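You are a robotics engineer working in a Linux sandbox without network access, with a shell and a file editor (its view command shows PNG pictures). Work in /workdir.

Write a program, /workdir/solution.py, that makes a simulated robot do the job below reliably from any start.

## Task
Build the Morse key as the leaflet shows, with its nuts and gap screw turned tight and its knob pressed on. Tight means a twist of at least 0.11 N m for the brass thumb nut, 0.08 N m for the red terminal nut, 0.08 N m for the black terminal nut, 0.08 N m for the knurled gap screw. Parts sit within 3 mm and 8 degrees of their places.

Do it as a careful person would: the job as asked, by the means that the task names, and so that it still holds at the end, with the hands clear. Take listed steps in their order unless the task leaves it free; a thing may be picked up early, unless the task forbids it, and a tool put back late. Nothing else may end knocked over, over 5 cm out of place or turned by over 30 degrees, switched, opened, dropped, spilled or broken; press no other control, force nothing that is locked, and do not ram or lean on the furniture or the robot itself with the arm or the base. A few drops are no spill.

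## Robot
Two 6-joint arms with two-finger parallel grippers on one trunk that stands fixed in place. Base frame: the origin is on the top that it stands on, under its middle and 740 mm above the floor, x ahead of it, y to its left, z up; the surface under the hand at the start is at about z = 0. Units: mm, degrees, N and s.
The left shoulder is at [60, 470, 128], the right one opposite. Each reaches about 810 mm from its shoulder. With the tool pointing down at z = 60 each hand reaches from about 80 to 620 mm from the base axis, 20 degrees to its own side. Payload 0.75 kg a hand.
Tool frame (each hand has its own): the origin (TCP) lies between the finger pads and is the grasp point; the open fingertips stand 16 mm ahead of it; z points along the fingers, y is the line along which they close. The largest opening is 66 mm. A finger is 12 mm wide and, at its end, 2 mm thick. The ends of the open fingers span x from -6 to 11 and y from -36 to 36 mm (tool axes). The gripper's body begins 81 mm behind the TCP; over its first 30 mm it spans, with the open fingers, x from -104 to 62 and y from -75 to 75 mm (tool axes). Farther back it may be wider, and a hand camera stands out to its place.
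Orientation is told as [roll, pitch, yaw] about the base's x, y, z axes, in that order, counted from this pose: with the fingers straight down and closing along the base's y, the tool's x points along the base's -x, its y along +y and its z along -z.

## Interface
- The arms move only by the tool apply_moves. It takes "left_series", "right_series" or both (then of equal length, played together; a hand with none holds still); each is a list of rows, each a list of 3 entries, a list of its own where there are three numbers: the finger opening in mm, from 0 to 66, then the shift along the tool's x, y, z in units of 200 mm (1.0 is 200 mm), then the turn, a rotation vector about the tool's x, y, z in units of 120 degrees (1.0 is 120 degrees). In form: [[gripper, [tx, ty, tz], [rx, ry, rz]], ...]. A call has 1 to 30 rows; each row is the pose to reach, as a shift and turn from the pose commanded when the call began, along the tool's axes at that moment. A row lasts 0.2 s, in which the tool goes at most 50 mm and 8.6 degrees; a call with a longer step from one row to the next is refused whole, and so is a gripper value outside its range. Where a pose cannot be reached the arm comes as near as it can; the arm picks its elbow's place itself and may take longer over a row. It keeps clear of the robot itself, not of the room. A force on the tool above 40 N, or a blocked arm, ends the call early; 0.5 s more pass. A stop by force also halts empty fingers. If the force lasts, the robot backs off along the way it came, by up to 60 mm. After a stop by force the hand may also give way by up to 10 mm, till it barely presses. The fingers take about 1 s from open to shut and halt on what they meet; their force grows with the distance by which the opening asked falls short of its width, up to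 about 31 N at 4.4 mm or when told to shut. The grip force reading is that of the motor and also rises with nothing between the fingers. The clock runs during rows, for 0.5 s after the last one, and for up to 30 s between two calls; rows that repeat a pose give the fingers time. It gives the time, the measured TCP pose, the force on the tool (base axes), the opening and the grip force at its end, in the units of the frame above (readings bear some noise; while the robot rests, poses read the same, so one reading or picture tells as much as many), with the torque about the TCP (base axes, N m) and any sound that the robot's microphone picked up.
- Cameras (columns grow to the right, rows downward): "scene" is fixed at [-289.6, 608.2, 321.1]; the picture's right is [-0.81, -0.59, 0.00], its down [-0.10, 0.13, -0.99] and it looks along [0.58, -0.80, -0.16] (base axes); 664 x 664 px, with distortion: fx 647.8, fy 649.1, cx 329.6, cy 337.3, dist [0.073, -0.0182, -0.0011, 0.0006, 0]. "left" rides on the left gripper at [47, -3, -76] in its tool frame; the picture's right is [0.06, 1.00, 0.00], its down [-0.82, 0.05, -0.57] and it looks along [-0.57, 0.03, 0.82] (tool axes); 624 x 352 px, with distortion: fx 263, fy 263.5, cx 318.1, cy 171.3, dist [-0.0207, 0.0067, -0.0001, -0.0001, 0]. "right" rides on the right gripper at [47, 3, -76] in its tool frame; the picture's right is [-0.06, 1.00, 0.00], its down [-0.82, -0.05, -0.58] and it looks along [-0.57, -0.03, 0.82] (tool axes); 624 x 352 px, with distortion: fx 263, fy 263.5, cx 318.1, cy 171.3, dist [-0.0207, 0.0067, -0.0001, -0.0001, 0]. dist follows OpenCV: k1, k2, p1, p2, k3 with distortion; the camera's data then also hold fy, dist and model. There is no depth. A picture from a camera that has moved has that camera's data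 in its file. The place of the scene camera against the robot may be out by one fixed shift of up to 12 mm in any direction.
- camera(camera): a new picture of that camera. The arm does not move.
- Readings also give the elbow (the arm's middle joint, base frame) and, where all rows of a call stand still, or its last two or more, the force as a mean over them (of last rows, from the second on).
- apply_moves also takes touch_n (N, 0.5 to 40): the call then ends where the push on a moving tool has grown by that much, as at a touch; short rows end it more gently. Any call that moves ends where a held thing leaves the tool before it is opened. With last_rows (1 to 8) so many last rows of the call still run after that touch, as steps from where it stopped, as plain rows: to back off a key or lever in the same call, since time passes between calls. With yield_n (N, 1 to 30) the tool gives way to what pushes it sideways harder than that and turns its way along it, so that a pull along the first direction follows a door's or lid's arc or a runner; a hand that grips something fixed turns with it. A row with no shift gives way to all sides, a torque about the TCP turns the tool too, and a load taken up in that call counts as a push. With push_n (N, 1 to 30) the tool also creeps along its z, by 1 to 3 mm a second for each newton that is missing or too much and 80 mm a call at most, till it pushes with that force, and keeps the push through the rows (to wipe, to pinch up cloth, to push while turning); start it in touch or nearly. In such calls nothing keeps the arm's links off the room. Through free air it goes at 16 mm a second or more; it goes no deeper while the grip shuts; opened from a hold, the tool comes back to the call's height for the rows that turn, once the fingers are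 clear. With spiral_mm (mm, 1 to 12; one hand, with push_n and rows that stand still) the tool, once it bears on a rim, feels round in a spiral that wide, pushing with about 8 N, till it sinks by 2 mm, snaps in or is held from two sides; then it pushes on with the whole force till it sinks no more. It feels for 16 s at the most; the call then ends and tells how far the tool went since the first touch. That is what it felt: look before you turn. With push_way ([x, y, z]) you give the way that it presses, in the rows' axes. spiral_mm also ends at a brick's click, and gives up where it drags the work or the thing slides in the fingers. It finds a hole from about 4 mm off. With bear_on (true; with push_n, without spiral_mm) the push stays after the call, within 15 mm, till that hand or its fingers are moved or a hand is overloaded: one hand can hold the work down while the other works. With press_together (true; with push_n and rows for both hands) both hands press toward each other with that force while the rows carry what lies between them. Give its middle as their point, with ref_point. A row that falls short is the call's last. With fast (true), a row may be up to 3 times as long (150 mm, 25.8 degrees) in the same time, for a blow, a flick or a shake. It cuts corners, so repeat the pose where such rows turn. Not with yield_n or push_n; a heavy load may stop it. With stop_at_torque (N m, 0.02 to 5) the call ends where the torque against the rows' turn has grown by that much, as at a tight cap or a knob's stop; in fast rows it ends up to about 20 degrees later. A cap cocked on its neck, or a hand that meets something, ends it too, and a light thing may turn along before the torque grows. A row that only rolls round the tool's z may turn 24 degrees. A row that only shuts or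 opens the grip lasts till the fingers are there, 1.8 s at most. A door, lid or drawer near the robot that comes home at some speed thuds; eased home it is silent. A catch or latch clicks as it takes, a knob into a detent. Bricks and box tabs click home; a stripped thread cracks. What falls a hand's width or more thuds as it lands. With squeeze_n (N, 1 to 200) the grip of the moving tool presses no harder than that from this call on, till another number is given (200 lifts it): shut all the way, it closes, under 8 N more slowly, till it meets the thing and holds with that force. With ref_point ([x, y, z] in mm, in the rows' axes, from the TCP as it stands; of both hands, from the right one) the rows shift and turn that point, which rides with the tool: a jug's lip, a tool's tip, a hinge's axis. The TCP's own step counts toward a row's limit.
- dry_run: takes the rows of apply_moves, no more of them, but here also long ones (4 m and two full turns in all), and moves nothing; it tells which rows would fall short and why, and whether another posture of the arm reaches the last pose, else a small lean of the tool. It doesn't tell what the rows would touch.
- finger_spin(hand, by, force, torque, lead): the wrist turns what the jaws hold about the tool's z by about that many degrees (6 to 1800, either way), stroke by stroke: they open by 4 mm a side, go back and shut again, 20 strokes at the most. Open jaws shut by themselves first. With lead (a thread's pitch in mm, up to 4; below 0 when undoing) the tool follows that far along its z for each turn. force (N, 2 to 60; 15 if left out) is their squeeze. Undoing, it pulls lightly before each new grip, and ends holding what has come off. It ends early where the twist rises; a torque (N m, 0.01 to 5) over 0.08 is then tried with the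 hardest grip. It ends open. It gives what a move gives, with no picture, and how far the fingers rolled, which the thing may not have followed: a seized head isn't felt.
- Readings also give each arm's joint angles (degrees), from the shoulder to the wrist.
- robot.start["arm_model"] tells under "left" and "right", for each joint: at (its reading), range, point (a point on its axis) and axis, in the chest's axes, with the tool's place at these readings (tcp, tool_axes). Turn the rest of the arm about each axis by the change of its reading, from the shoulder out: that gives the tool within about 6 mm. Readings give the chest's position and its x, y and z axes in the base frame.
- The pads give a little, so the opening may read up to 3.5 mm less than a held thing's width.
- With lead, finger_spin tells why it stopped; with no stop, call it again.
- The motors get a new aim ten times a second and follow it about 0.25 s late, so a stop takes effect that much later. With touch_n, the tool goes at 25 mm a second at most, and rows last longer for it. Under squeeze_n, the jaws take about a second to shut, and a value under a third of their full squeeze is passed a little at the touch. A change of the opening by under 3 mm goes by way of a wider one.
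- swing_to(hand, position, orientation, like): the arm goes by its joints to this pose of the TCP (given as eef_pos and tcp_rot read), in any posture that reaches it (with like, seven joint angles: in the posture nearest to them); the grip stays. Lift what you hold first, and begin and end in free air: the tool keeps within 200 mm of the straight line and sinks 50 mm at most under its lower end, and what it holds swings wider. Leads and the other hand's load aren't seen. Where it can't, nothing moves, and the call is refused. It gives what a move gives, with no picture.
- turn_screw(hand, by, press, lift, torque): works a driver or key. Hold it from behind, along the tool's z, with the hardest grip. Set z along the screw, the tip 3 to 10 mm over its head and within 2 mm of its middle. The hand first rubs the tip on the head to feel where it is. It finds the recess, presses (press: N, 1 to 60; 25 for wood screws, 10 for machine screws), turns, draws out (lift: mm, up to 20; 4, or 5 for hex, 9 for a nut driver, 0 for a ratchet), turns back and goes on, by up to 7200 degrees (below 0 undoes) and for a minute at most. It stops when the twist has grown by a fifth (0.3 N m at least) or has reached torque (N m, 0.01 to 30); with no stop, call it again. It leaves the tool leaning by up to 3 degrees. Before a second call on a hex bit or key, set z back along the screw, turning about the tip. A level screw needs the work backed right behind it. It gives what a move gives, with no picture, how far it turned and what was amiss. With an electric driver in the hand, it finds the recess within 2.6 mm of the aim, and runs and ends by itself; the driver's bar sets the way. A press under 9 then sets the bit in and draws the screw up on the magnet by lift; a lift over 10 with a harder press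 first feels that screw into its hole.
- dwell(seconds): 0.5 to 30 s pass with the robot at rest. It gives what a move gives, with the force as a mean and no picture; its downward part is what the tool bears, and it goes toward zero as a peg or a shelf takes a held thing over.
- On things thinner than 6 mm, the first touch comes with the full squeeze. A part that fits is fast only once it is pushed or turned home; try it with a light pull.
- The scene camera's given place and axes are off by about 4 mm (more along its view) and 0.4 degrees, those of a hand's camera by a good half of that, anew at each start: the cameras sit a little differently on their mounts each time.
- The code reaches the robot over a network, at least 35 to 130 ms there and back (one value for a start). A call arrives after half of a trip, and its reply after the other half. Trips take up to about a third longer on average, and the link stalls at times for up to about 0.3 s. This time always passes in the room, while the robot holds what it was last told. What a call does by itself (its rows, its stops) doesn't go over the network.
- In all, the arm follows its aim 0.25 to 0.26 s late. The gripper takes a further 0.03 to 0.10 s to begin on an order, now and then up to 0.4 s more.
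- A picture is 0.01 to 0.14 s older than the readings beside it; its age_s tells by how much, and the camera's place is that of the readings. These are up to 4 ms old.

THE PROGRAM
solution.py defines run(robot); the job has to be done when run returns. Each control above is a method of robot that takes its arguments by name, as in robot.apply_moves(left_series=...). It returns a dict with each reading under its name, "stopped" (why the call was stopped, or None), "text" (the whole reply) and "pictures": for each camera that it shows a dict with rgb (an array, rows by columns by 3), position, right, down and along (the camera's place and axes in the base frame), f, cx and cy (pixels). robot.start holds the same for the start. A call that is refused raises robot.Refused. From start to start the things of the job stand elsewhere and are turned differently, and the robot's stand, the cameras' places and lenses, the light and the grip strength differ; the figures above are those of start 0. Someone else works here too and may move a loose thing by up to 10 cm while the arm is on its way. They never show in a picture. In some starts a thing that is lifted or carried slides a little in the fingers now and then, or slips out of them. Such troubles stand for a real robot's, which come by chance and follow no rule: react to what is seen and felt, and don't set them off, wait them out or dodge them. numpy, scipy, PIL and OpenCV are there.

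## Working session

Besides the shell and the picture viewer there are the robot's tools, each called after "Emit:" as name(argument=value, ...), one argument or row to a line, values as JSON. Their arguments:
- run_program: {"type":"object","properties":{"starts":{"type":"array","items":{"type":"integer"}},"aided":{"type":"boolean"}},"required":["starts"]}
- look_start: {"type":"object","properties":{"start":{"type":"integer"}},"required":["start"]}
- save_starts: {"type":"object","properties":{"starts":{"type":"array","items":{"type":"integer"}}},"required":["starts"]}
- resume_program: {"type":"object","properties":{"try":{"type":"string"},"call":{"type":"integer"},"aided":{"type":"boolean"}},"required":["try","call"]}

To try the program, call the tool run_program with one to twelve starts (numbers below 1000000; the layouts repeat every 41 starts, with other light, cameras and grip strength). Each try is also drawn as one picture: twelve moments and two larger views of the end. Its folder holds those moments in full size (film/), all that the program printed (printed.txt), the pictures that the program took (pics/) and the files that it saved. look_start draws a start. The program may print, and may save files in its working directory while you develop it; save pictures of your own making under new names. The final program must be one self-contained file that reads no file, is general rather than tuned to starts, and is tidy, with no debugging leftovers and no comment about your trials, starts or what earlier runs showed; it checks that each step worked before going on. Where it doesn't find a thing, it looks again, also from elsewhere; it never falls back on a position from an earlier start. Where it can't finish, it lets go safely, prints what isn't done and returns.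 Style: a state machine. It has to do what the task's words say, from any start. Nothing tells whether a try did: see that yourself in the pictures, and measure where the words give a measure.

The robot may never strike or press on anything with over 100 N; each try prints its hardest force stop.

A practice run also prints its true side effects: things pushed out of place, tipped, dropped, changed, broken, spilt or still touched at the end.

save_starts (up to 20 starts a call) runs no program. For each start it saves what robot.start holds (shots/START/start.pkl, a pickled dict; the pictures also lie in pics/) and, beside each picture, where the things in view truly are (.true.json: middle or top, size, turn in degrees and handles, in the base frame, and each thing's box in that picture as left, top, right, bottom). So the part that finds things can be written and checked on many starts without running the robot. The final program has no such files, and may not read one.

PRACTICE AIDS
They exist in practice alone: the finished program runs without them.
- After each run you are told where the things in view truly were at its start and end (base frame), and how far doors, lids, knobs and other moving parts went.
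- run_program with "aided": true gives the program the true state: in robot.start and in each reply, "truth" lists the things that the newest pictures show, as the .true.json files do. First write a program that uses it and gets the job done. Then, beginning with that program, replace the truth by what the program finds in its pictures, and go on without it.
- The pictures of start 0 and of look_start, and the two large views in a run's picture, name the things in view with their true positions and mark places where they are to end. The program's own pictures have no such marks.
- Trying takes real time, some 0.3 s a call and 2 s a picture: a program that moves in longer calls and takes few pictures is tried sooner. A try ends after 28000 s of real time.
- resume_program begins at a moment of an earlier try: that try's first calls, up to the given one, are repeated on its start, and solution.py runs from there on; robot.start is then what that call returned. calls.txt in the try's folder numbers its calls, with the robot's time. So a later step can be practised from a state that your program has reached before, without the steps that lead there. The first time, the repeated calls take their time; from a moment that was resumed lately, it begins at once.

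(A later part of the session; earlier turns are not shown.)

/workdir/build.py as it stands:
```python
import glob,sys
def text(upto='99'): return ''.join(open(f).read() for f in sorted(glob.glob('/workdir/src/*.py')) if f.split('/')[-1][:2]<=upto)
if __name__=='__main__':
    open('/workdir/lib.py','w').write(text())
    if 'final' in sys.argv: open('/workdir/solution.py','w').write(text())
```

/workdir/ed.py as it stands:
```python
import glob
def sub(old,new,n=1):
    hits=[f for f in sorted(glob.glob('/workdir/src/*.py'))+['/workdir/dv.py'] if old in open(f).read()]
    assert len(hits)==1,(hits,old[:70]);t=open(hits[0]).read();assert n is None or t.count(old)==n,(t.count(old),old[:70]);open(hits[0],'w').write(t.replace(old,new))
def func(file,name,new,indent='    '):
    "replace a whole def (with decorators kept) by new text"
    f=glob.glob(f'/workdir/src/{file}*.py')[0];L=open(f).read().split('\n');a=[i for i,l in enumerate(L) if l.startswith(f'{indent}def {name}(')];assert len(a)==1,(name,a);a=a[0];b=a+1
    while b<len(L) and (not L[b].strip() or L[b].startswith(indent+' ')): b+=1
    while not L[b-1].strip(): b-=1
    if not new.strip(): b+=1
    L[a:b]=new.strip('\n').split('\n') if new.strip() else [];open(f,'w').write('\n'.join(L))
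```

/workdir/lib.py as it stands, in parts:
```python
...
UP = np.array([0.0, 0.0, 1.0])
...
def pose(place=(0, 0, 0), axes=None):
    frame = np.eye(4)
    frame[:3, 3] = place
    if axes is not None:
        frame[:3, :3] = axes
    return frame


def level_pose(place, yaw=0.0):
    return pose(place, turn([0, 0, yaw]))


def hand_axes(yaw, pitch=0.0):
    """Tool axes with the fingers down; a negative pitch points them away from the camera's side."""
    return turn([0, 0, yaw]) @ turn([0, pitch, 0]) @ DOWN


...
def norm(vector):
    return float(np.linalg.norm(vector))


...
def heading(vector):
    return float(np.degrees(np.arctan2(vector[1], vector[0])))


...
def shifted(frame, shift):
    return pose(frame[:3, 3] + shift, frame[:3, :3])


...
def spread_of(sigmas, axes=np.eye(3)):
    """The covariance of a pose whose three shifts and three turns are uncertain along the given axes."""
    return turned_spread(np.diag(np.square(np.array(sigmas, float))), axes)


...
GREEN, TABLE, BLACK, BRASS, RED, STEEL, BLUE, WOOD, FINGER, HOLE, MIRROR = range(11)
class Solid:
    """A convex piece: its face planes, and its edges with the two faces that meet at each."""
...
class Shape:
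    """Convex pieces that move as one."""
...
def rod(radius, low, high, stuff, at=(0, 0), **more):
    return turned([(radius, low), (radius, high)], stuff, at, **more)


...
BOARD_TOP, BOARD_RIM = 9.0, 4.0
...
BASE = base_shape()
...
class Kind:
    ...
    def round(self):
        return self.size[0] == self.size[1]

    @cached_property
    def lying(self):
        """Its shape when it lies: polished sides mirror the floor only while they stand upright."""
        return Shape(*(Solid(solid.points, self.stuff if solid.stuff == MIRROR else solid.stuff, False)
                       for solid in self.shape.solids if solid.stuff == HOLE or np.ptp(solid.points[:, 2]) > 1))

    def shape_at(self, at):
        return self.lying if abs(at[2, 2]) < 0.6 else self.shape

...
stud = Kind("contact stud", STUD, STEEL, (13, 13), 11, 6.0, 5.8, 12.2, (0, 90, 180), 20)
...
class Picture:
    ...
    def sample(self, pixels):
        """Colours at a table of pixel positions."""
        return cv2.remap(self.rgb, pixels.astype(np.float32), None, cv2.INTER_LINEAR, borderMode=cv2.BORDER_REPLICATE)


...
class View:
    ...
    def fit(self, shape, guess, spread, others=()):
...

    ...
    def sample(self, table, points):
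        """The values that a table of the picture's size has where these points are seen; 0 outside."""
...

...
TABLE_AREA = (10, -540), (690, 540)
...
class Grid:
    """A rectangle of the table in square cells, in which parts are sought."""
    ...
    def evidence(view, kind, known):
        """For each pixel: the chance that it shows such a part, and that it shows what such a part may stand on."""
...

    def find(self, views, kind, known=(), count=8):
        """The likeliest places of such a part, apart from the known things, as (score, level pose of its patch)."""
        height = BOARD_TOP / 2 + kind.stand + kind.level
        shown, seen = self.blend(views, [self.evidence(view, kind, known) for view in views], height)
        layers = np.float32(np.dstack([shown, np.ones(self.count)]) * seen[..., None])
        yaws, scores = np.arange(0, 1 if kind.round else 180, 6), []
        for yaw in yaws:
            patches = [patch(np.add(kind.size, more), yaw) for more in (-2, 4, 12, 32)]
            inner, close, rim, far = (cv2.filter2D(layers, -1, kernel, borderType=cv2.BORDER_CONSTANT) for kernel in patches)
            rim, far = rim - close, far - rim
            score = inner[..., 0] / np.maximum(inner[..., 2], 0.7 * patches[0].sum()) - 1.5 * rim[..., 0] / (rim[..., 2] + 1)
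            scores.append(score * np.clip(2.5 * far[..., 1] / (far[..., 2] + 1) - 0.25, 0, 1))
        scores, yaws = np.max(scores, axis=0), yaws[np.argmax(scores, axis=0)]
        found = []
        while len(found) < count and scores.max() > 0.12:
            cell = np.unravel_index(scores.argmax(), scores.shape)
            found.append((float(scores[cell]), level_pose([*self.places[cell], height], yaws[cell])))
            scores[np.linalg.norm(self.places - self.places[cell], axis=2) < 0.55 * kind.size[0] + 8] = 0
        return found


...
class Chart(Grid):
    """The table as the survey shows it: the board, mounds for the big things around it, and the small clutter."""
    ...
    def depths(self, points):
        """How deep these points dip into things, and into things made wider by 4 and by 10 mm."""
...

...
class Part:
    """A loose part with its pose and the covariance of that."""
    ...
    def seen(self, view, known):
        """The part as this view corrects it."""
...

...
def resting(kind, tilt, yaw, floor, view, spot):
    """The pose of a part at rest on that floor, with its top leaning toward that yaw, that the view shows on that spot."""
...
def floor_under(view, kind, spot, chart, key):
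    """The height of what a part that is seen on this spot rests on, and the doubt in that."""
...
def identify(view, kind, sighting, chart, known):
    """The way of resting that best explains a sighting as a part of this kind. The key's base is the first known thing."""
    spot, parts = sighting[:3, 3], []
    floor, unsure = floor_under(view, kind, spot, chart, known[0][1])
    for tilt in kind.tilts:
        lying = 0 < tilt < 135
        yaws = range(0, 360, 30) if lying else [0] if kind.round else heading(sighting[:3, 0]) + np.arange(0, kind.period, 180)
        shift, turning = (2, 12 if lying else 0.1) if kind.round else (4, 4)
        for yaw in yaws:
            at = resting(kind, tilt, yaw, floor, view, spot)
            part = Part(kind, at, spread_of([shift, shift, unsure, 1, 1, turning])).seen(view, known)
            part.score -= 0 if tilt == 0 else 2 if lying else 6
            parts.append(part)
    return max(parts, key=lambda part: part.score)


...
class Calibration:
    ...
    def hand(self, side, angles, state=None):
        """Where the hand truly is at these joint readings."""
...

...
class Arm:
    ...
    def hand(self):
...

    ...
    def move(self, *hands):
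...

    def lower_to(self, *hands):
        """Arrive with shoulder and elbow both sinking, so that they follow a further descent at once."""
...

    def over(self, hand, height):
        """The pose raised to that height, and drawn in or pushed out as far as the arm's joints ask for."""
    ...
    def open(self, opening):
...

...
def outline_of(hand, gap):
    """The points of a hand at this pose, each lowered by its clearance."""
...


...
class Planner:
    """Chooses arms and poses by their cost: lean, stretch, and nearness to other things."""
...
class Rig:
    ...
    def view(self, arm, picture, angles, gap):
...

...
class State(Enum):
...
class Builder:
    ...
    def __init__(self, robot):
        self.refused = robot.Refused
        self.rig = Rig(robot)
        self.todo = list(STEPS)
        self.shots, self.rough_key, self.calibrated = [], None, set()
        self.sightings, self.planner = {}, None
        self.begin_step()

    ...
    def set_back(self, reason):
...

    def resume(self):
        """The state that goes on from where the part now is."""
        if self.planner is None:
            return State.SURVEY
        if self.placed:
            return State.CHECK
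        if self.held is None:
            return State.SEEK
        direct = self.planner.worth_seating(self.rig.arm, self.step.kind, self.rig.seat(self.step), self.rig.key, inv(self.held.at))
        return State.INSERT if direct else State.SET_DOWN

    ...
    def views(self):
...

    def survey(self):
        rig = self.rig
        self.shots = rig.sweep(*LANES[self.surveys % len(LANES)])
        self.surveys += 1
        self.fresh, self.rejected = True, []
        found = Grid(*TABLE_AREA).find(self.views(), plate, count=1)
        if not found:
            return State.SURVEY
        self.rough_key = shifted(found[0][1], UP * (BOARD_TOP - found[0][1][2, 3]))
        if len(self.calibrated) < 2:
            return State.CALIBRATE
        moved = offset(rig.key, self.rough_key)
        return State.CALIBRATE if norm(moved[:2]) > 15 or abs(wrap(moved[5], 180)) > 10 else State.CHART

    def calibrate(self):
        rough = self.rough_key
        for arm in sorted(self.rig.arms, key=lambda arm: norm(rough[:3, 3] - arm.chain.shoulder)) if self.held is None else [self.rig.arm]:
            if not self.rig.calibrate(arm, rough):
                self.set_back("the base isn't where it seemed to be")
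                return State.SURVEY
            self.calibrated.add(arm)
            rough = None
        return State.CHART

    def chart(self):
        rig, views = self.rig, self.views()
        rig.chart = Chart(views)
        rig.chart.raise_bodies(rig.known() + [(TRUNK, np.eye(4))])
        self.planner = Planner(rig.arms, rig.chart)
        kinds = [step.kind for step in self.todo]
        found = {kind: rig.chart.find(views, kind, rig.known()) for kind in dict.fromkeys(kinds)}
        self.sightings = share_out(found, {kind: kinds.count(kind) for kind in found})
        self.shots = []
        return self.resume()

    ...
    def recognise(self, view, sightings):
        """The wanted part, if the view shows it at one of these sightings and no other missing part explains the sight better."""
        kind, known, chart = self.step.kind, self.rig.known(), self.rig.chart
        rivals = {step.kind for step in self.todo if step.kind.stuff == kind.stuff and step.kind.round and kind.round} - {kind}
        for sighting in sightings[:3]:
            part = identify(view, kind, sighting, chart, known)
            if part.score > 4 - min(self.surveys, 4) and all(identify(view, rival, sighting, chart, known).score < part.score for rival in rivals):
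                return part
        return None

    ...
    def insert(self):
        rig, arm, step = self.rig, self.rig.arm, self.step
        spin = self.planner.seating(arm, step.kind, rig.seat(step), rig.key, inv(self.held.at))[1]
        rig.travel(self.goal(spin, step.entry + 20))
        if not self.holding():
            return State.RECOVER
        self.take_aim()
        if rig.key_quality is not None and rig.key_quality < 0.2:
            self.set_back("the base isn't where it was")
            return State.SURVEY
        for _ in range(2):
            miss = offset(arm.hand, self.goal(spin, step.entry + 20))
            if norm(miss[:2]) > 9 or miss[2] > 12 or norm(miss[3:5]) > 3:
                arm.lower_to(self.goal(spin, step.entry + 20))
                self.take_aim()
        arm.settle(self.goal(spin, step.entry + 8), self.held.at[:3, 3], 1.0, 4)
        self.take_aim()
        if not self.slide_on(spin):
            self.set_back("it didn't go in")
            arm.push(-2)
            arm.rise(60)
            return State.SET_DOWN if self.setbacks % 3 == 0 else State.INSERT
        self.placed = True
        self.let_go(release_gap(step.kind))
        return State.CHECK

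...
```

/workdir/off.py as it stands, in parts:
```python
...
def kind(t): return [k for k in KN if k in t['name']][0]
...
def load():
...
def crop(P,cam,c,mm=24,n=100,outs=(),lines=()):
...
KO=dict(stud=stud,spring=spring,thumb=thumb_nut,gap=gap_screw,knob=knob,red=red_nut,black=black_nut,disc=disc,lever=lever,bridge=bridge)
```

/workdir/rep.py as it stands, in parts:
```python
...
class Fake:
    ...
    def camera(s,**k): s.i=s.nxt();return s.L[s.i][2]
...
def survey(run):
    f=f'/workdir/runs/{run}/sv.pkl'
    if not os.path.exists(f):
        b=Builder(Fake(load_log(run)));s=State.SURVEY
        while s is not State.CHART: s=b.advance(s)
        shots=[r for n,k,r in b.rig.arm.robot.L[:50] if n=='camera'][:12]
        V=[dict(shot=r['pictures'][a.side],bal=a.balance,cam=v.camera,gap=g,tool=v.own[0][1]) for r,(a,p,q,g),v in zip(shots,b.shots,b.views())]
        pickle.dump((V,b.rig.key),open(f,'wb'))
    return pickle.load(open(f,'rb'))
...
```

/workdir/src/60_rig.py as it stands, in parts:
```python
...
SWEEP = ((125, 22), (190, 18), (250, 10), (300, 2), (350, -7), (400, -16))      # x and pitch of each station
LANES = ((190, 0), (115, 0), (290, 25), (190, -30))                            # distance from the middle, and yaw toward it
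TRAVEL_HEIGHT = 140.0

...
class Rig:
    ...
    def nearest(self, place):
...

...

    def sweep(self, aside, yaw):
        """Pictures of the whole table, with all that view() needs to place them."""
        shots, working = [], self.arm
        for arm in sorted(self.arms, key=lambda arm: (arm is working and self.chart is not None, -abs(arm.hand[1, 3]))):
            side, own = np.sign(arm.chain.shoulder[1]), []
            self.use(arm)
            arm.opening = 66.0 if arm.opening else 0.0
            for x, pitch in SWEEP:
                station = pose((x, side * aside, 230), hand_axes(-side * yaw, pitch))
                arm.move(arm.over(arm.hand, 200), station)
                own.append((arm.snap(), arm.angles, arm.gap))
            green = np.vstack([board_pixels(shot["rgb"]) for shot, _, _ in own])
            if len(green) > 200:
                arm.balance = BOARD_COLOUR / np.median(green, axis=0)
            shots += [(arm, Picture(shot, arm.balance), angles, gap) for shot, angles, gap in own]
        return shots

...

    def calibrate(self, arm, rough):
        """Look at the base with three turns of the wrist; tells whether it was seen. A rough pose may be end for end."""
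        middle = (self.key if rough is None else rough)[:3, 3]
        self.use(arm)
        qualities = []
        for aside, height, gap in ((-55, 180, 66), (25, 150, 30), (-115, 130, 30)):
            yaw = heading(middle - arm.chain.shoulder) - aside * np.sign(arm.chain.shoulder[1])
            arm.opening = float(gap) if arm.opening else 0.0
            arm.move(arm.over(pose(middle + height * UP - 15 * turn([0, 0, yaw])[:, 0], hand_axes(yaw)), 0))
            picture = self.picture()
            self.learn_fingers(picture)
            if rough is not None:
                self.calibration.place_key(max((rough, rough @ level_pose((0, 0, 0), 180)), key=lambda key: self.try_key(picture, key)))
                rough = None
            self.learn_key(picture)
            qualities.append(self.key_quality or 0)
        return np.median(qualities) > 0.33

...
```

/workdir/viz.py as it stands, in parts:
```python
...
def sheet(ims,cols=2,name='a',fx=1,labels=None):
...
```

View /workdir/pics/a.png

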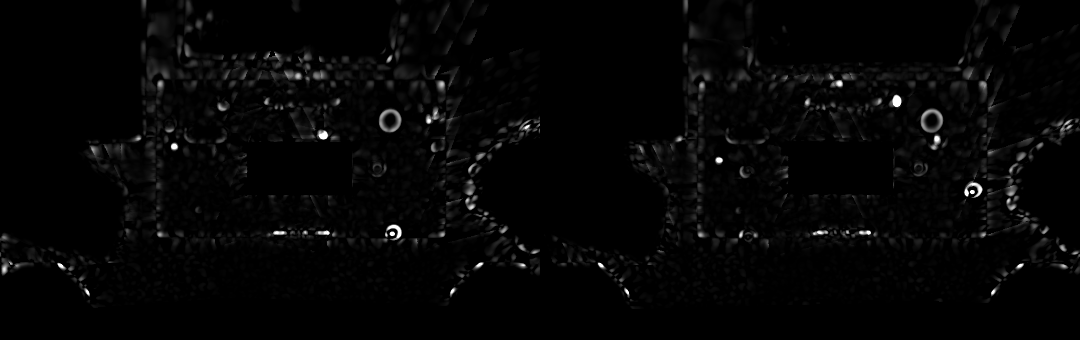

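```bash
cd /workdir; export OMP_NUM_THREADS=1 OPENBLAS_NUM_THREADS=1; cat > t.py <<'E'
from rep import *
D=[D for D in load() if D['n']==13][0];KEY=level_pose((349,-60,9),-90);kn=[(BASE,KEY)];c=np.array([548,-70,6.]);ims=[]
C=Chart([view(v) for v in D['views'] if v['tag']=='survey'])
for v in D['views']:
    w=view(v)
    if w.sample(w.clear,c[None,None])[0,0]>.5 and norm(w.camera[:3,3]-c)<270:
        F=Grid(c-60,c+60).find([w],stud,kn);F=[(round(s,2),a[:2,3]) for s,a in F];p=identify(w,stud,level_pose(c),C,kn);f=w.fit(*p.body,spread_of([.01]*6),kn)
        print(v['tag'],norm(w.camera[:3,3]-c).round(),F[:3],round(p.score,1),round(p.tilt),p.middle)
        P=w.picture;ims+=[crop(P,w.camera,c,30,240),crop(P,w.camera,c,30,240,[f.outline])];ev=Grid.evidence(w,stud,kn);P.rgb=np.float32(np.dstack([ev[...,0],ev[...,1],ev[...,0]])*255);ims.append(crop(P,w.camera,c,30,240))
viz.sheet(ims[:12],6)
E
python3 t.py
```

```text
Traceback (most recent call last):
  File "/workdir/t.py", line 8, in <module>
    print(v['tag'],norm(w.camera[:3,3]-c).round(),F[:3],round(p.score,1),round(p.tilt),p.middle)
                   ^^^^^^^^^^^^^^^^^^^^^^^^^^^^
AttributeError: 'float' object has no attribute 'round'
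```

View /workdir/pics/a.png

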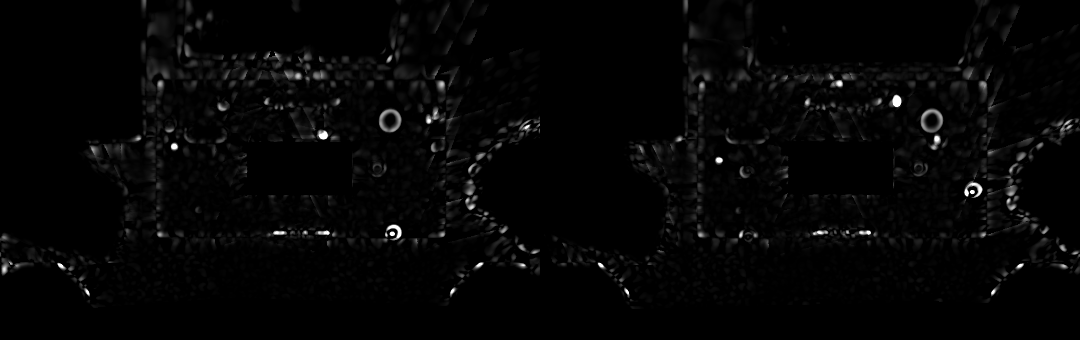

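```bash
cd /workdir; export OMP_NUM_THREADS=1 OPENBLAS_NUM_THREADS=1; sed -i "s/norm(w.camera\[:3,3\]-c).round()/round(norm(w.camera[:3,3]-c))/" t.py; python3 t.py
```

```text
('high', {'name': 'key lever', 'centre': [484.0, -64.0, 32.0], 'size': [146.0, 35.0, 26.0], 'yaw': -90.0, 'tilt': 0, 'foot_top_z': [19.0, 46.0]}) 248 [(0.5, array([544., -72.])), (0.37, array([ 568., -124.])), (0.32, array([502., -32.]))] 2.7 0 [547.16 -70.33   6.35]
('high', {'name': 'contact stud', 'centre': [548.0, -70.0, 6.0], 'size': [13.0, 13.0, 13.0], 'yaw': -62.0, 'tilt': 90, 'foot_top_z': [-2.0, 15.0]}) 205 [(0.46, array([498., -32.])), (0.46, array([546., -72.])), (0.27, array([496., -82.]))] -1.7 0 [548.27 -72.49   6.22]
('low', {'name': 'contact stud', 'centre': [548.0, -70.0, 6.0], 'size': [13.0, 13.0, 13.0], 'yaw': -62.0, 'tilt': 90, 'foot_top_z': [-2.0, 15.0]}) 155 [(0.57, array([498., -30.])), (0.32, array([546., -70.])), (0.29, array([566., -96.]))] -4.1 0 [547.61 -71.36   6.35]
('near', {'name': 'contact stud', 'centre': [548.0, -70.0, 6.0], 'size': [13.0, 13.0, 13.0], 'yaw': -62.0, 'tilt': 90, 'foot_top_z': [-2.0, 15.0]}) 112 [(0.54, array([498., -26.])), (0.34, array([544., -74.])), (0.33, array([ 528., -104.]))] -6.0 0 [547.47 -70.67   6.46]
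```

View /workdir/pics/a.png

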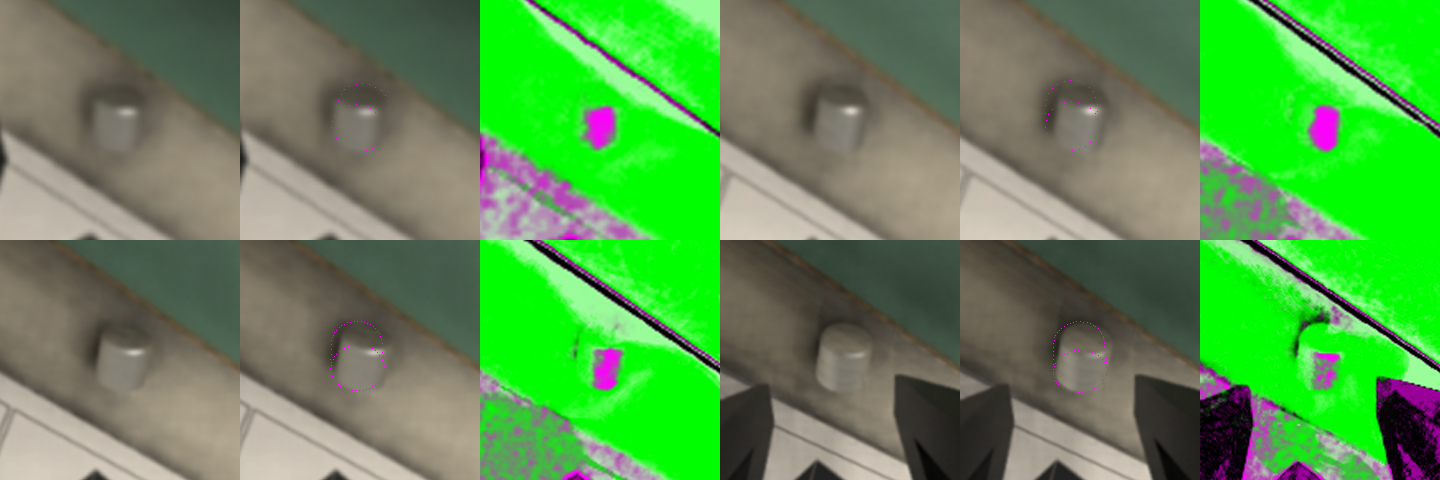

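```bash
cd /workdir; export OMP_NUM_THREADS=1 OPENBLAS_NUM_THREADS=1; cat > t.py <<'E'
from rep import *
import lib
KEY=level_pose((349,-60,9),-90);kn=[(BASE,KEY)];ims=[]
variants=dict(old=stud.lying,mirror=Shape(rod(6.5,0,11,MIRROR),rod(2.5,11,13,MIRROR,sides=12,creases=False)))
for D in load():
  C=None
  for v in D['views']:
    if not isinstance(v['tag'],tuple) or 'stud' not in v['tag'][1]['name']: continue
    t=v['tag'][1];c=np.array(t['centre']);w=view(v);C=C or Chart([view(v) for v in D['views'] if v['tag']=='survey']);o=f"{D['n']} {v['tag'][0]} t{t['tilt']}"
    if D['n'] not in(13,0,1,14,36,6): continue
    fl=floor_under(w,stud,c,C,KEY)[0];dd=lambda r:spread_of([2,2,1,1,1,r])
    o+=' up %.1f'%max(Part(stud,resting(stud,tl,0,fl,w,c+[0,0,h]),dd(.1)).seen(w,kn).score for tl in(0,) for h in(0,3))
    for nm,sh in variants.items():
        stud.__dict__['lying']=sh;ps=[Part(stud,resting(stud,90,y,fl,w,c),dd(12)).seen(w,kn) for y in range(0,360,30)];p=max(ps,key=lambda p:p.score);o+=f' {nm} {p.score:.1f} h{heading(p.at[:3,2]):.0f}'
        if D['n']==13: ims.append(crop(w.picture,w.camera,c,20,240,[w.fit(*p.body,spread_of([.01]*6),kn).outline]))
    print(o)
viz.sheet(ims,6)
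E
python3 t.py
```

```text
0 high t0 up 13.9 old 2.6 h-120 mirror 8.2 h87
0 low t0 up 17.7 old 2.6 h60 mirror 10.7 h-92
0 near t0 up 19.1 old 2.2 h-121 mirror 11.2 h-116
1 high t180 up 6.7 old 0.3 h-124 mirror 7.7 h32
1 low t180 up 5.3 old -2.2 h-52 mirror 7.0 h30
1 near t180 up 5.0 old -3.6 h114 mirror 8.0 h67
6 high t0 up 18.4 old 2.9 h-119 mirror 9.4 h119
6 low t0 up 22.9 old 2.4 h151 mirror 9.4 h150
6 near t0 up 27.2 old 0.7 h150 mirror 11.1 h141
13 high t90 up -1.7 old -2.2 h112 mirror 8.8 h-151
13 low t90 up -3.4 old -5.8 h-57 mirror 9.2 h30
13 near t90 up -4.6 old -12.6 h-53 mirror 21.1 h-152
14 high t0 up 19.8 old 3.1 h30 mirror 9.7 h-55
14 low t0 up 23.9 old 2.8 h-115 mirror 10.8 h148
14 near t0 up 29.4 old 1.6 h50 mirror 10.8 h149
36 high t0 up 18.0 old 2.7 h151 mirror 9.3 h120
36 low t0 up 20.6 old 0.4 h89 mirror 8.2 h121
36 near t0 up 5.9 old -8.5 h-142 mirror 4.5 h120
```

View /workdir/pics/a.png

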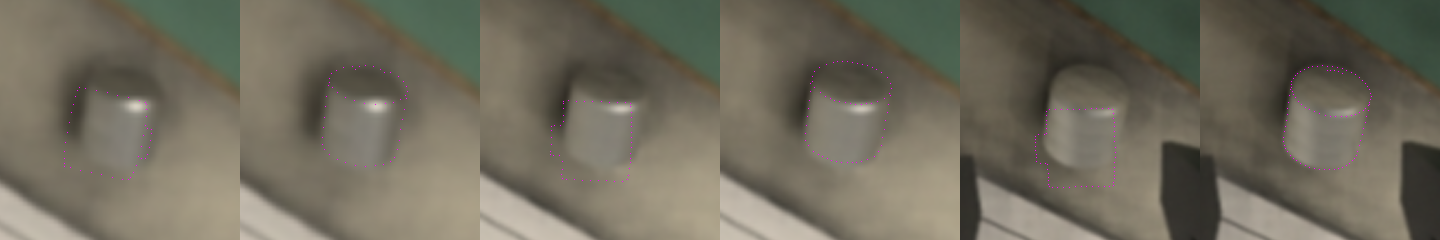

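```bash
cd /workdir; export OMP_NUM_THREADS=1 OPENBLAS_NUM_THREADS=1; cat > e.py <<'E'
from ed import *
func('27','lying','''
    def lying(self):
        """Its shape when it lies: steel then shows by its edges alone, and polished brass in its own colour."""
        steel = self.stuff == STEEL
        return Shape(*(Solid(solid.points, MIRROR if steel else self.stuff if solid.stuff == MIRROR else solid.stuff, steel)
                       for solid in self.shape.solids if solid.stuff == HOLE or np.ptp(solid.points[:, 2]) > 1))
''')
sub('''            part.score -= 0 if tilt == 0 else 2 if lying else 6
            parts.append(part)
    return max(parts, key=lambda part: part.score)''','''            part.score -= lying * (4 if kind.stuff == STEEL else 2)
            parts.append(part)
    best = max(parts, key=lambda part: part.score)
    if best.tilt > 135 and parts[0].score + 6 > best.score:
        parts[0].score, best = best.score, parts[0]
    return best''')
t=open('src/60_rig.py').read();a=t.index('SWEEP = ');b=t.index('TRAVEL_HEIGHT =')
open('src/60_rig.py','w').write(t[:a]+'''# The lanes along which the table is surveyed: distance from the middle, yaw toward it, height and far end.
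LANES = ((190, 0, 230, 420), (100, 0, 165, 490), (290, 15, 165, 490), (190, -30, 190, 470))
'''+t[b:])
func('60','travel','''
    def aloft(self, hand, height):
        """The pose raised to that height at least, and till the working hand clears what is under it."""
        dip = self.chart.depths(outline_of(hand, 66))[2] if self.chart else 0
        return self.arm.over(hand, max(height, hand[2, 3] + min(dip, 100)))

    def travel(self, hand, gap=None):
        """Take the working hand to a pose by way of a height at which it clears everything."""
        if gap is not None:
            self.arm.opening = float(min(gap, 66))
        self.arm.lower_to(self.aloft(self.arm.hand, TRAVEL_HEIGHT), self.aloft(hand, TRAVEL_HEIGHT), hand)
''')
sub("def sweep(self, aside, yaw):","def sweep(self, aside, yaw, height, far):")
sub('''            for x, pitch in SWEEP:
                station = pose((x, side * aside, 230), hand_axes(-side * yaw, pitch))
                arm.move(arm.over(arm.hand, 200), station)''','''            for x, pitch in np.linspace((125, 23), (far, -14), 7):
                station = pose((x, side * aside, height), hand_axes(-side * yaw, pitch))
                arm.move(self.aloft(arm.hand, height - 15), self.aloft(station, height))''')
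sub('''            if len(green) > 200:''','''            if len(green) > 200 and self.chart is None:''')
func('70','survey','''
    def survey(self):
        lane = LANES[self.surveys % len(LANES)] if self.base_known else LANES[0]
        self.shots = self.rig.sweep(*lane)
        self.surveys += 1
        self.fresh, self.rejected = True, []
        return State.CHART if self.base_known else State.CALIBRATE
''')
func('70','calibrate','''
    def calibrate(self):
        rig = self.rig
        for _, rough in Grid(*TABLE_AREA).find(self.views(), plate, count=2):
            rough = shifted(rough, UP * (BOARD_TOP - rough[2, 3]))
            first = rig.arm if self.held else rig.nearest(rough[:3, 3])
            others = [] if self.held else [arm for arm in rig.arms if arm is not first]
            self.base_known = rig.calibrate(first, rough) and all(rig.calibrate(arm, None) for arm in others)
            if self.base_known:
                return State.CHART
            self.set_back("the base isn't where it seemed to be")
        return State.SURVEY
''')
sub("self.shots, self.rough_key, self.calibrated = [], None, set()","self.shots, self.base_known = [], False")
sub("        rig.chart = Chart(views)\n","        rig.chart = rig.chart or Chart(views)\n")
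sub("        self.planner = Planner(rig.arms, rig.chart)\n","        self.planner = self.planner or Planner(rig.arms, rig.chart)\n")
sub("        if self.planner is None:\n            return State.SURVEY","        if self.planner is None or not self.base_known:\n            return State.SURVEY")
sub('''            self.set_back("the base isn't where it was")\n''','''            self.set_back("the base isn't where it was")\n            self.base_known = False\n''')
sub("def find(self, views, kind, known=(), count=8):","def find(self, views, kind, known=(), count=10):")
sub("for sighting in sightings[:3]:","for sighting in sightings[:4]:")
t=open('rep.py').read().replace("L[:50] if n=='camera'][:12]","L[:50] if n=='camera'][:14]");open('rep.py','w').write(t)
E
python3 e.py; python3 build.py; cat > t.py <<'E'
from rep import *
KEY=level_pose((349,-60,9),-90);kn=[(BASE,KEY)]
for D in load():
  C=Chart([view(v) for v in D['views'] if v['tag']=='survey']);o=f"{D['n']}"
  for v in D['views']:
    if not isinstance(v['tag'],tuple) or v['tag'][0]!='high' or not('stud' in v['tag'][1]['name'] or 'gap' in v['tag'][1]['name']): continue
    t=v['tag'][1];c=np.array(t['centre']);w=view(v);K=KO[kind(t)];F=[a for s,a in Grid(c-60,c+60).find([w],K,kn) if norm((a[:3,3]-c)[:2])<22]
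    if F: p,r=(identify(w,k,F[0],C,kn) for k in (K,stud if K is gap_screw else gap_screw));o+=f" | {kind(t)} t{t['tilt']} -> t{p.tilt:.0f} s{p.score:.0f} rival t{r.tilt:.0f} s{r.score:.0f}"
  print(o)
E
python3 t.py; cat solution.py
```

```text
0 | stud t0 -> t0 s14 rival t180 s5 | gap t0 -> t0 s19 rival t0 s0
1 | stud t180 -> t0 s8 rival t90 s3 | gap t0 -> t0 s18 rival t0 s1
3 | stud t0 -> t0 s20 rival t0 s0 | gap t0 -> t0 s18 rival t0 s0
6 | stud t0 -> t0 s19 rival t0 s0 | gap t0 -> t0 s19 rival t0 s0
13 | gap t0 -> t0 s18 rival t0 s-1 | stud t90 -> t0 s3 rival t180 s2
14 | stud t0 -> t0 s21 rival t180 s2 | gap t0 -> t0 s12 rival t0 s-0
18 | stud t0 -> t0 s20 rival t90 s2 | gap t0 -> t0 s22 rival t0 s2
26 | stud t0 -> t0 s18 rival t180 s1 | gap t0 -> t0 s19 rival t0 s2
36 | stud t0 -> t0 s18 rival t0 s1 | gap t0 -> t0 s14 rival t0 s-0
37 | stud t0 -> t0 s18 rival t0 s-1 | gap t0 -> t0 s15 rival t0 s1
38 | stud t0 -> t0 s19 rival t180 s4 | gap t0 -> t0 s20 rival t0 s1
40 | stud t0 -> t0 s19 rival t0 s0 | gap t0 -> t0 s16 rival t0 s1
import sys;sys.path.insert(0,'/workdir')
import dv
def run(robot): dv.main(robot)
```

```bash
cd /workdir; (setsid nohup bash -c 'for i in $(seq 1 400); do echo $(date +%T) $(free -m | awk "/Mem/{print \$3}") $(ps -eo rss,comm --sort=-rss | awk "NR>1&&NR<4{print int(\$1/1024),\$2}"); sleep 10; done' > /tmp/mem.txt 2>&1 &)
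```

```text
(no output)
```

Emit:
run_program(
  starts=[83,84,92,95,98,100,108,119],
  aided=true,
)

```text
start 83: the program ran to its end; ended at 1343 s after 923 calls; force stops 0; side effects: none; picture: runs/030_start83/film.png
truly, at the start (base frame, mm): contact stud middle [192.0, 5.0, 7.0], turned 95.0 degrees; coil spring middle [268.0, 46.0, 16.0], turned -117.0 degrees; key lever middle [484.0, -64.0, 32.0], turned -90.0 degrees; bearing bridge middle [419.0, 126.0, 22.0], turned -90.0 degrees; finger disc middle [444.0, -239.0, 21.0], turned -90.0 degrees; brass thumb nut middle [495.0, 37.0, 16.0], turned 80.0 degrees; brass thumb nut middle [195.0, 42.0, 7.0], turned -128.0 degrees; knurled gap screw middle [219.0, -134.0, 25.0], turned -110.0 degrees; key knob middle [156.0, -143.0, 14.0], turned -180.0 degrees; red terminal nut middle [443.0, -287.0, 18.0], turned -7.0 degrees; black terminal nut middle [417.0, -338.0, 18.0], turned 102.0 degrees; key base middle [349.0, -60.0, 43.0], turned -90.0 degrees; green work board middle [374.0, -64.0, 14.0], turned -90.0 degrees; morse key leaflet middle [657.0, -89.0, 133.0], turned -89.0 degrees; green t-shirt middle [329.0, -518.0, 42.0]; orange t-shirt middle [278.0, 398.0, 51.0]
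truly, at the end (base frame, mm): contact stud middle [349.0, -116.0, 38.0], turned 141.0 degrees; coil spring middle [349.0, -84.0, 38.0], turned 66.0 degrees; key lever middle [349.0, -69.0, 58.0], turned -90.0 degrees; bearing bridge middle [349.0, -45.0, 60.0], turned 0.0 degrees; finger disc middle [350.0, -130.0, 57.0], turned 134.0 degrees; brass thumb nut middle [321.0, -44.0, 70.0], turned 30.0 degrees; brass thumb nut middle [377.0, -44.0, 70.0], turned -123.0 degrees; knurled gap screw middle [349.0, -8.0, 55.0], turned 48.0 degrees; key knob middle [349.0, -130.0, 73.0], turned -90.0 degrees; red terminal nut middle [316.0, 24.0, 46.0], turned 5.0 degrees; black terminal nut middle [380.0, 24.0, 46.0], turned 9.0 degrees; orange t-shirt middle [278.0, 398.0, 51.0]; green t-shirt middle [329.0, -518.0, 42.0]; key base middle [349.0, -60.0, 43.0], turned -90.0 degrees; green work board middle [374.0, -64.0, 14.0], turned -90.0 degrees; morse key leaflet middle [657.0, -89.0, 133.0], turned -89.0 degrees
left 0

start 84: the program ran to its end; ended at 2296 s after 1506 calls; force stops 0; side effects: none; picture: runs/030_start84/film.png
truly, at the start (base frame, mm): contact stud middle [525.0, -52.0, 16.0], turned -177.0 degrees; coil spring middle [368.0, 182.0, 16.0], turned -97.0 degrees; key lever middle [484.0, -64.0, 32.0], turned -90.0 degrees; bearing bridge middle [419.0, 126.0, 22.0], turned -90.0 degrees; finger disc middle [444.0, -239.0, 21.0], turned -90.0 degrees; brass thumb nut middle [346.0, 128.0, 16.0], turned 100.0 degrees; brass thumb nut middle [216.0, 126.0, 16.0], turned -37.0 degrees; knurled gap screw middle [395.0, -246.0, 25.0], turned -108.0 degrees; key knob middle [306.0, -318.0, 23.0], turned -86.0 degrees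; red terminal nut middle [66.0, -259.0, 9.0], turned -74.0 degrees; black terminal nut middle [486.0, -170.0, 18.0], turned -169.0 degrees; key base middle [349.0, -60.0, 43.0], turned -90.0 degrees; green work board middle [374.0, -64.0, 14.0], turned -90.0 degrees; green t-shirt middle [328.0, -518.0, 42.0]; morse key leaflet middle [658.0, -94.0, 133.0], turned -90.0 degrees; orange t-shirt middle [278.0, 398.0, 51.0]
truly, at the end (base frame, mm): contact stud middle [338.0, -94.0, 38.0], turned -84.0 degrees; key lever middle [337.0, -48.0, 58.0], turned -88.0 degrees; bearing bridge middle [336.0, -23.0, 60.0], turned 2.0 degrees; finger disc middle [339.0, -109.0, 57.0], turned 161.0 degrees; brass thumb nut middle [364.0, -21.0, 70.0], turned 128.0 degrees; brass thumb nut middle [308.0, -23.0, 70.0], turned -45.0 degrees; knurled gap screw middle [335.0, 13.0, 55.0], turned 163.0 degrees; key knob middle [339.0, -109.0, 73.0], turned -89.0 degrees; red terminal nut middle [302.0, 45.0, 50.0], turned -66.0 degrees; black terminal nut middle [366.0, 47.0, 46.0], turned -153.0 degrees; orange t-shirt middle [278.0, 398.0, 51.0]; green t-shirt middle [328.0, -518.0, 42.0]; green work board middle [374.0, -64.0, 14.0], turned -90.0 degrees; key base middle [337.0, -38.0, 43.0], turned -88.0 degrees; morse key leaflet middle [671.0, -100.0, 133.0], turned -86.0 degrees
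left 1

start 92: the program ran to its end; ended at 1394 s after 974 calls; force stops 0; side effects: none; picture: runs/030_start92/film.png
truly, at the start (base frame, mm): contact stud middle [348.0, 194.0, 16.0], turned -178.0 degrees; coil spring middle [416.0, -160.0, 16.0], turned -76.0 degrees; key lever middle [484.0, -64.0, 32.0], turned -90.0 degrees; bearing bridge middle [419.0, 126.0, 22.0], turned -90.0 degrees; finger disc middle [444.0, -239.0, 21.0], turned -90.0 degrees; brass thumb nut middle [262.0, 186.0, 16.0], turned -9.0 degrees; brass thumb nut middle [58.0, 75.0, 7.0], turned -34.0 degrees; knurled gap screw middle [179.0, -252.0, 16.0], turned -178.0 degrees; key knob middle [463.0, -310.0, 23.0], turned -75.0 degrees; red terminal nut middle [215.0, -200.0, 18.0], turned -122.0 degrees; black terminal nut middle [289.0, -334.0, 18.0], turned 32.0 degrees; key base middle [349.0, -60.0, 43.0], turned -90.0 degrees; green work board middle [374.0, -64.0, 14.0], turned -90.0 degrees; green t-shirt middle [329.0, -518.0, 42.0]; morse key leaflet middle [663.0, -93.0, 133.0], turned -92.0 degrees; orange t-shirt middle [278.0, 398.0, 51.0]
truly, at the end (base frame, mm): coil spring middle [348.0, -83.0, 38.0], turned -155.0 degrees; key lever middle [347.0, -68.0, 58.0], turned -89.0 degrees; bearing bridge middle [347.0, -43.0, 60.0], turned 1.0 degrees; finger disc middle [349.0, -129.0, 57.0], turned 166.0 degrees; brass thumb nut middle [319.0, -44.0, 70.0], turned 76.0 degrees; brass thumb nut middle [375.0, -43.0, 70.0], turned -119.0 degrees; knurled gap screw middle [346.0, -7.0, 55.0], turned -102.0 degrees; key knob middle [349.0, -129.0, 73.0], turned -166.0 degrees; red terminal nut middle [314.0, 24.0, 46.0], turned -108.0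 degrees; black terminal nut middle [378.0, 25.0, 46.0], turned -68.0 degrees; orange t-shirt middle [278.0, 398.0, 51.0]; green t-shirt middle [329.0, -518.0, 42.0]; folded blue t-shirt middle [582.0, 387.0, 29.0], turned -89.0 degrees; folded blue t-shirt middle [588.0, 394.0, 10.0], turned -91.0 degrees; key base middle [347.0, -59.0, 43.0], turned -89.0 degrees; green work board middle [374.0, -64.0, 14.0], turned -90.0 degrees
left 0

start 95: the program ran to its end; ended at 1571 s after 1081 calls; force stops 0; side effects: none; picture: runs/030_start95/film.png
truly, at the start (base frame, mm): contact stud middle [548.0, -70.0, 6.0], turned -62.0 degrees; coil spring middle [393.0, 190.0, 16.0], turned 38.0 degrees; key lever middle [484.0, -64.0, 32.0], turned -90.0 degrees; bearing bridge middle [419.0, 126.0, 22.0], turned -90.0 degrees; finger disc middle [444.0, -239.0, 21.0], turned -90.0 degrees; brass thumb nut middle [436.0, 200.0, 16.0], turned -88.0 degrees; brass thumb nut middle [478.0, 92.0, 16.0], turned 83.0 degrees; knurled gap screw middle [446.0, -319.0, 25.0], turned 7.0 degrees; key knob middle [223.0, -245.0, 23.0], turned -104.0 degrees; red terminal nut middle [395.0, -333.0, 18.0], turned -176.0 degrees; black terminal nut middle [419.0, -106.0, 18.0], turned 116.0 degrees; key base middle [349.0, -60.0, 43.0], turned -90.0 degrees; green work board middle [374.0, -64.0, 14.0], turned -90.0 degrees; morse key leaflet middle [668.0, -38.0, 133.0], turned -91.0 degrees; green t-shirt middle [328.0, -518.0, 42.0]; orange t-shirt middle [278.0, 398.0, 51.0]
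truly, at the end (base frame, mm): key lever middle [349.0, -68.0, 58.0], turned -90.0 degrees; bearing bridge middle [348.0, -43.0, 60.0], turned 0.0 degrees; finger disc middle [350.0, -130.0, 58.0], turned 165.0 degrees; brass thumb nut middle [321.0, -43.0, 70.0], turned -134.0 degrees; brass thumb nut middle [377.0, -43.0, 70.0], turned 38.0 degrees; knurled gap screw middle [349.0, -7.0, 54.0], turned 173.0 degrees; key knob middle [349.0, -129.0, 74.0], turned -121.0 degrees; red terminal nut middle [317.0, 25.0, 46.0], turned 52.0 degrees; black terminal nut middle [381.0, 25.0, 46.0], turned 11.0 degrees; orange t-shirt middle [278.0, 398.0, 51.0]; green t-shirt middle [328.0, -518.0, 42.0]; folded blue t-shirt middle [583.0, 387.0, 29.0], turned -89.0 degrees; key base middle [349.0, -59.0, 43.0], turned -90.0 degrees; green work board middle [374.0, -64.0, 14.0], turned -90.0 degrees
left 0

start 98: the program ran to its end; ended at 1521 s after 1034 calls; force stops 0; side effects: none; picture: runs/030_start98/film.png
truly, at the start (base frame, mm): contact stud middle [179.0, -206.0, 7.0], turned 60.0 degrees; coil spring middle [198.0, 159.0, 7.0], turned 85.0 degrees; key lever middle [484.0, -64.0, 32.0], turned -90.0 degrees; bearing bridge middle [419.0, 126.0, 22.0], turned -90.0 degrees; finger disc middle [444.0, -239.0, 21.0], turned -90.0 degrees; brass thumb nut middle [432.0, -85.0, 16.0], turned -80.0 degrees; brass thumb nut middle [247.0, -179.0, 16.0], turned -162.0 degrees; knurled gap screw middle [260.0, -126.0, 25.0], turned 53.0 degrees; key knob middle [352.0, -344.0, 23.0], turned 105.0 degrees; red terminal nut middle [256.0, -14.0, 18.0], turned 126.0 degrees; black terminal nut middle [59.0, -139.0, 9.0], turned 176.0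 degrees; green t-shirt middle [329.0, -518.0, 42.0]; orange t-shirt middle [278.0, 398.0, 51.0]; folded blue t-shirt middle [582.0, 387.0, 29.0], turned -89.0 degrees; folded blue t-shirt middle [588.0, 394.0, 10.0], turned -91.0 degrees; grey caddy middle [319.0, 688.0, 21.0], turned -90.0 degrees
truly, at the end (base frame, mm): key lever middle [349.0, -70.0, 58.0], turned -91.0 degrees; bearing bridge middle [350.0, -44.0, 60.0], turned 0.0 degrees; finger disc middle [348.0, -131.0, 57.0], turned 162.0 degrees; brass thumb nut middle [377.0, -45.0, 70.0], turned -100.0 degrees; brass thumb nut middle [321.0, -45.0, 70.0], turned 144.0 degrees; knurled gap screw middle [350.0, -9.0, 55.0], turned -51.0 degrees; key knob middle [348.0, -131.0, 73.0], turned 87.0 degrees; red terminal nut middle [317.0, 23.0, 46.0], turned -131.0 degrees; black terminal nut middle [381.0, 23.0, 46.0], turned 18.0 degrees; orange t-shirt middle [278.0, 398.0, 51.0]; green t-shirt middle [329.0, -518.0, 42.0]; folded blue t-shirt middle [582.0, 387.0, 29.0], turned -89.0 degrees; folded blue t-shirt middle [588.0, 394.0, 10.0], turned -91.0 degrees; key base middle [349.0, -61.0, 43.0], turned -90.0 degrees; green work board middle [375.0, -64.0, 14.0], turned -90.0 degrees; grey caddy middle [319.0, 688.0, 21.0], turned -90.0 degrees
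left 0

start 100: the program ran to its end; ended at 1270 s after 900 calls; force stops 0; side effects: none; picture: runs/030_start100/film.png
truly, at the start (base frame, mm): contact stud middle [512.0, 155.0, 16.0], turned 142.0 degrees; coil spring middle [418.0, -134.0, 16.0], turned 161.0 degrees; key lever middle [484.0, -64.0, 32.0], turned -90.0 degrees; bearing bridge middle [419.0, 126.0, 22.0], turned -90.0 degrees; finger disc middle [444.0, -239.0, 21.0], turned -90.0 degrees; brass thumb nut middle [259.0, 97.0, 16.0], turned 165.0 degrees; brass thumb nut middle [492.0, 112.0, 16.0], turned 171.0 degrees; knurled gap screw middle [266.0, -175.0, 25.0], turned 23.0 degrees; key knob middle [407.0, -433.0, 12.0], turned 0.0 degrees; red terminal nut middle [193.0, -224.0, 8.0], turned 80.0 degrees; black terminal nut middle [345.0, -326.0, 18.0], turned 35.0 degrees; grey caddy middle [319.0, 688.0, 21.0], turned -90.0 degrees; orange t-shirt middle [278.0, 398.0, 51.0]; key base middle [349.0, -60.0, 43.0], turned -90.0 degrees; green work board middle [374.0, -64.0, 14.0], turned -90.0 degrees; white divider middle [524.0, 928.0, 39.0], turned -90.0 degrees
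truly, at the end (base frame, mm): coil spring middle [349.0, -84.0, 38.0], turned 7.0 degrees; key lever middle [349.0, -69.0, 58.0], turned -90.0 degrees; bearing bridge middle [350.0, -44.0, 60.0], turned 0.0 degrees; finger disc middle [349.0, -130.0, 57.0], turned 161.0 degrees; brass thumb nut middle [321.0, -44.0, 70.0], turned 120.0 degrees; brass thumb nut middle [377.0, -44.0, 70.0], turned 125.0 degrees; knurled gap screw middle [349.0, -8.0, 55.0], turned 111.0 degrees; key knob middle [407.0, -433.0, 12.0], turned 0.0 degrees; red terminal nut middle [193.0, -224.0, 8.0], turned 80.0 degrees; black terminal nut middle [345.0, -326.0, 18.0], turned 35.0 degrees; orange t-shirt middle [278.0, 398.0, 51.0]; green t-shirt middle [329.0, -518.0, 42.0]; folded blue t-shirt middle [582.0, 387.0, 29.0], turned -89.0 degrees; folded blue t-shirt middle [588.0, 394.0, 10.0], turned -91.0 degrees; key base middle [349.0, -60.0, 43.0], turned -90.0 degrees; green work board middle [374.0, -64.0, 14.0], turned -90.0 degrees
left 3

start 108: the program ran to its end; ended at 945 s after 633 calls; force stops 0; side effects: none; picture: runs/030_start108/film.png
truly, at the start (base frame, mm): contact stud middle [367.0, 106.0, 16.0], turned 77.0 degrees; coil spring middle [338.0, 157.0, 16.0], turned -164.0 degrees; key lever middle [484.0, -64.0, 32.0], turned -90.0 degrees; bearing bridge middle [419.0, 126.0, 22.0], turned -90.0 degrees; finger disc middle [444.0, -239.0, 21.0], turned -90.0 degrees; brass thumb nut middle [244.0, 183.0, 16.0], turned -139.0 degrees; brass thumb nut middle [171.0, 113.0, 7.0], turned -108.0 degrees; knurled gap screw middle [183.0, 20.0, 16.0], turned -43.0 degrees; key knob middle [169.0, -333.0, 13.0], turned 1.0 degrees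; red terminal nut middle [234.0, -9.0, 18.0], turned -148.0 degrees; black terminal nut middle [525.0, -251.0, 18.0], turned -158.0 degrees; key base middle [349.0, -60.0, 43.0], turned -90.0 degrees; green work board middle [374.0, -64.0, 14.0], turned -90.0 degrees; morse key leaflet middle [652.0, -31.0, 133.0], turned -90.0 degrees; green t-shirt middle [329.0, -518.0, 42.0]; orange t-shirt middle [278.0, 398.0, 51.0]
truly, at the end (base frame, mm): contact stud middle [350.0, -115.0, 38.0], turned -148.0 degrees; coil spring middle [349.0, -84.0, 38.0], turned -140.0 degrees; key lever middle [350.0, -68.0, 58.0], turned -90.0 degrees; bearing bridge middle [350.0, -43.0, 60.0], turned 0.0 degrees; finger disc middle [444.0, -239.0, 21.0], turned -90.0 degrees; brass thumb nut middle [322.0, -43.0, 70.0], turned -26.0 degrees; brass thumb nut middle [378.0, -43.0, 70.0], turned -170.0 degrees; knurled gap screw middle [142.0, -18.0, 16.0], turned -70.0 degrees; key knob middle [169.0, -333.0, 13.0], turned 1.0 degrees; red terminal nut middle [238.0, -4.0, 18.0], turned -147.0 degrees; black terminal nut middle [525.0, -251.0, 18.0], turned -158.0 degrees; orange t-shirt middle [278.0, 398.0, 51.0]; folded blue t-shirt middle [582.0, 387.0, 29.0], turned -89.0 degrees; folded blue t-shirt middle [588.0, 394.0, 10.0], turned -91.0 degrees; grey caddy middle [319.0, 688.0, 21.0], turned -90.0 degrees
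left 5

start 119: the program ran to its end; ended at 1726 s after 1140 calls; force stops 0; side effects: none; picture: runs/030_start119/film.png
truly, at the start (base frame, mm): contact stud middle [452.0, 187.0, 16.0], turned -158.0 degrees; coil spring middle [198.0, 193.0, 7.0], turned 65.0 degrees; key lever middle [484.0, -64.0, 32.0], turned -90.0 degrees; bearing bridge middle [419.0, 126.0, 22.0], turned -90.0 degrees; finger disc middle [444.0, -239.0, 21.0], turned -90.0 degrees; brass thumb nut middle [272.0, -23.0, 16.0], turned 17.0 degrees; brass thumb nut middle [343.0, 235.0, 9.0], turned 52.0 degrees; knurled gap screw middle [200.0, -228.0, 16.0], turned 144.0 degrees; key knob middle [272.0, -102.0, 23.0], turned 19.0 degrees; red terminal nut middle [292.0, -307.0, 18.0], turned 69.0 degrees; black terminal nut middle [229.0, -57.0, 18.0], turned -110.0 degrees; key base middle [349.0, -60.0, 43.0], turned -90.0 degrees; green work board middle [374.0, -64.0, 14.0], turned -90.0 degrees; orange t-shirt middle [278.0, 398.0, 51.0]; green t-shirt middle [329.0, -518.0, 42.0]; morse key leaflet middle [659.0, -17.0, 133.0], turned -90.0 degrees
truly, at the end (base frame, mm): contact stud middle [349.0, -116.0, 38.0], turned -150.0 degrees; coil spring middle [349.0, -84.0, 38.0], turned -7.0 degrees; key lever middle [349.0, -70.0, 58.0], turned -90.0 degrees; bearing bridge middle [348.0, -44.0, 60.0], turned 1.0 degrees; finger disc middle [350.0, -131.0, 57.0], turned 173.0 degrees; brass thumb nut middle [376.0, -44.0, 70.0], turned 5.0 degrees; brass thumb nut middle [320.0, -44.0, 70.0], turned -100.0 degrees; knurled gap screw middle [349.0, -9.0, 55.0], turned -127.0 degrees; key knob middle [350.0, -131.0, 73.0], turned -91.0 degrees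; red terminal nut middle [316.0, 24.0, 46.0], turned 7.0 degrees; black terminal nut middle [380.0, 24.0, 46.0], turned -157.0 degrees; orange t-shirt middle [278.0, 398.0, 51.0]; green t-shirt middle [329.0, -518.0, 42.0]; folded blue t-shirt middle [582.0, 387.0, 29.0], turned -89.0 degrees; key base middle [349.0, -60.0, 43.0], turned -90.0 degrees; green work board middle [374.0, -65.0, 14.0], turned -90.0 degrees
left 0
```

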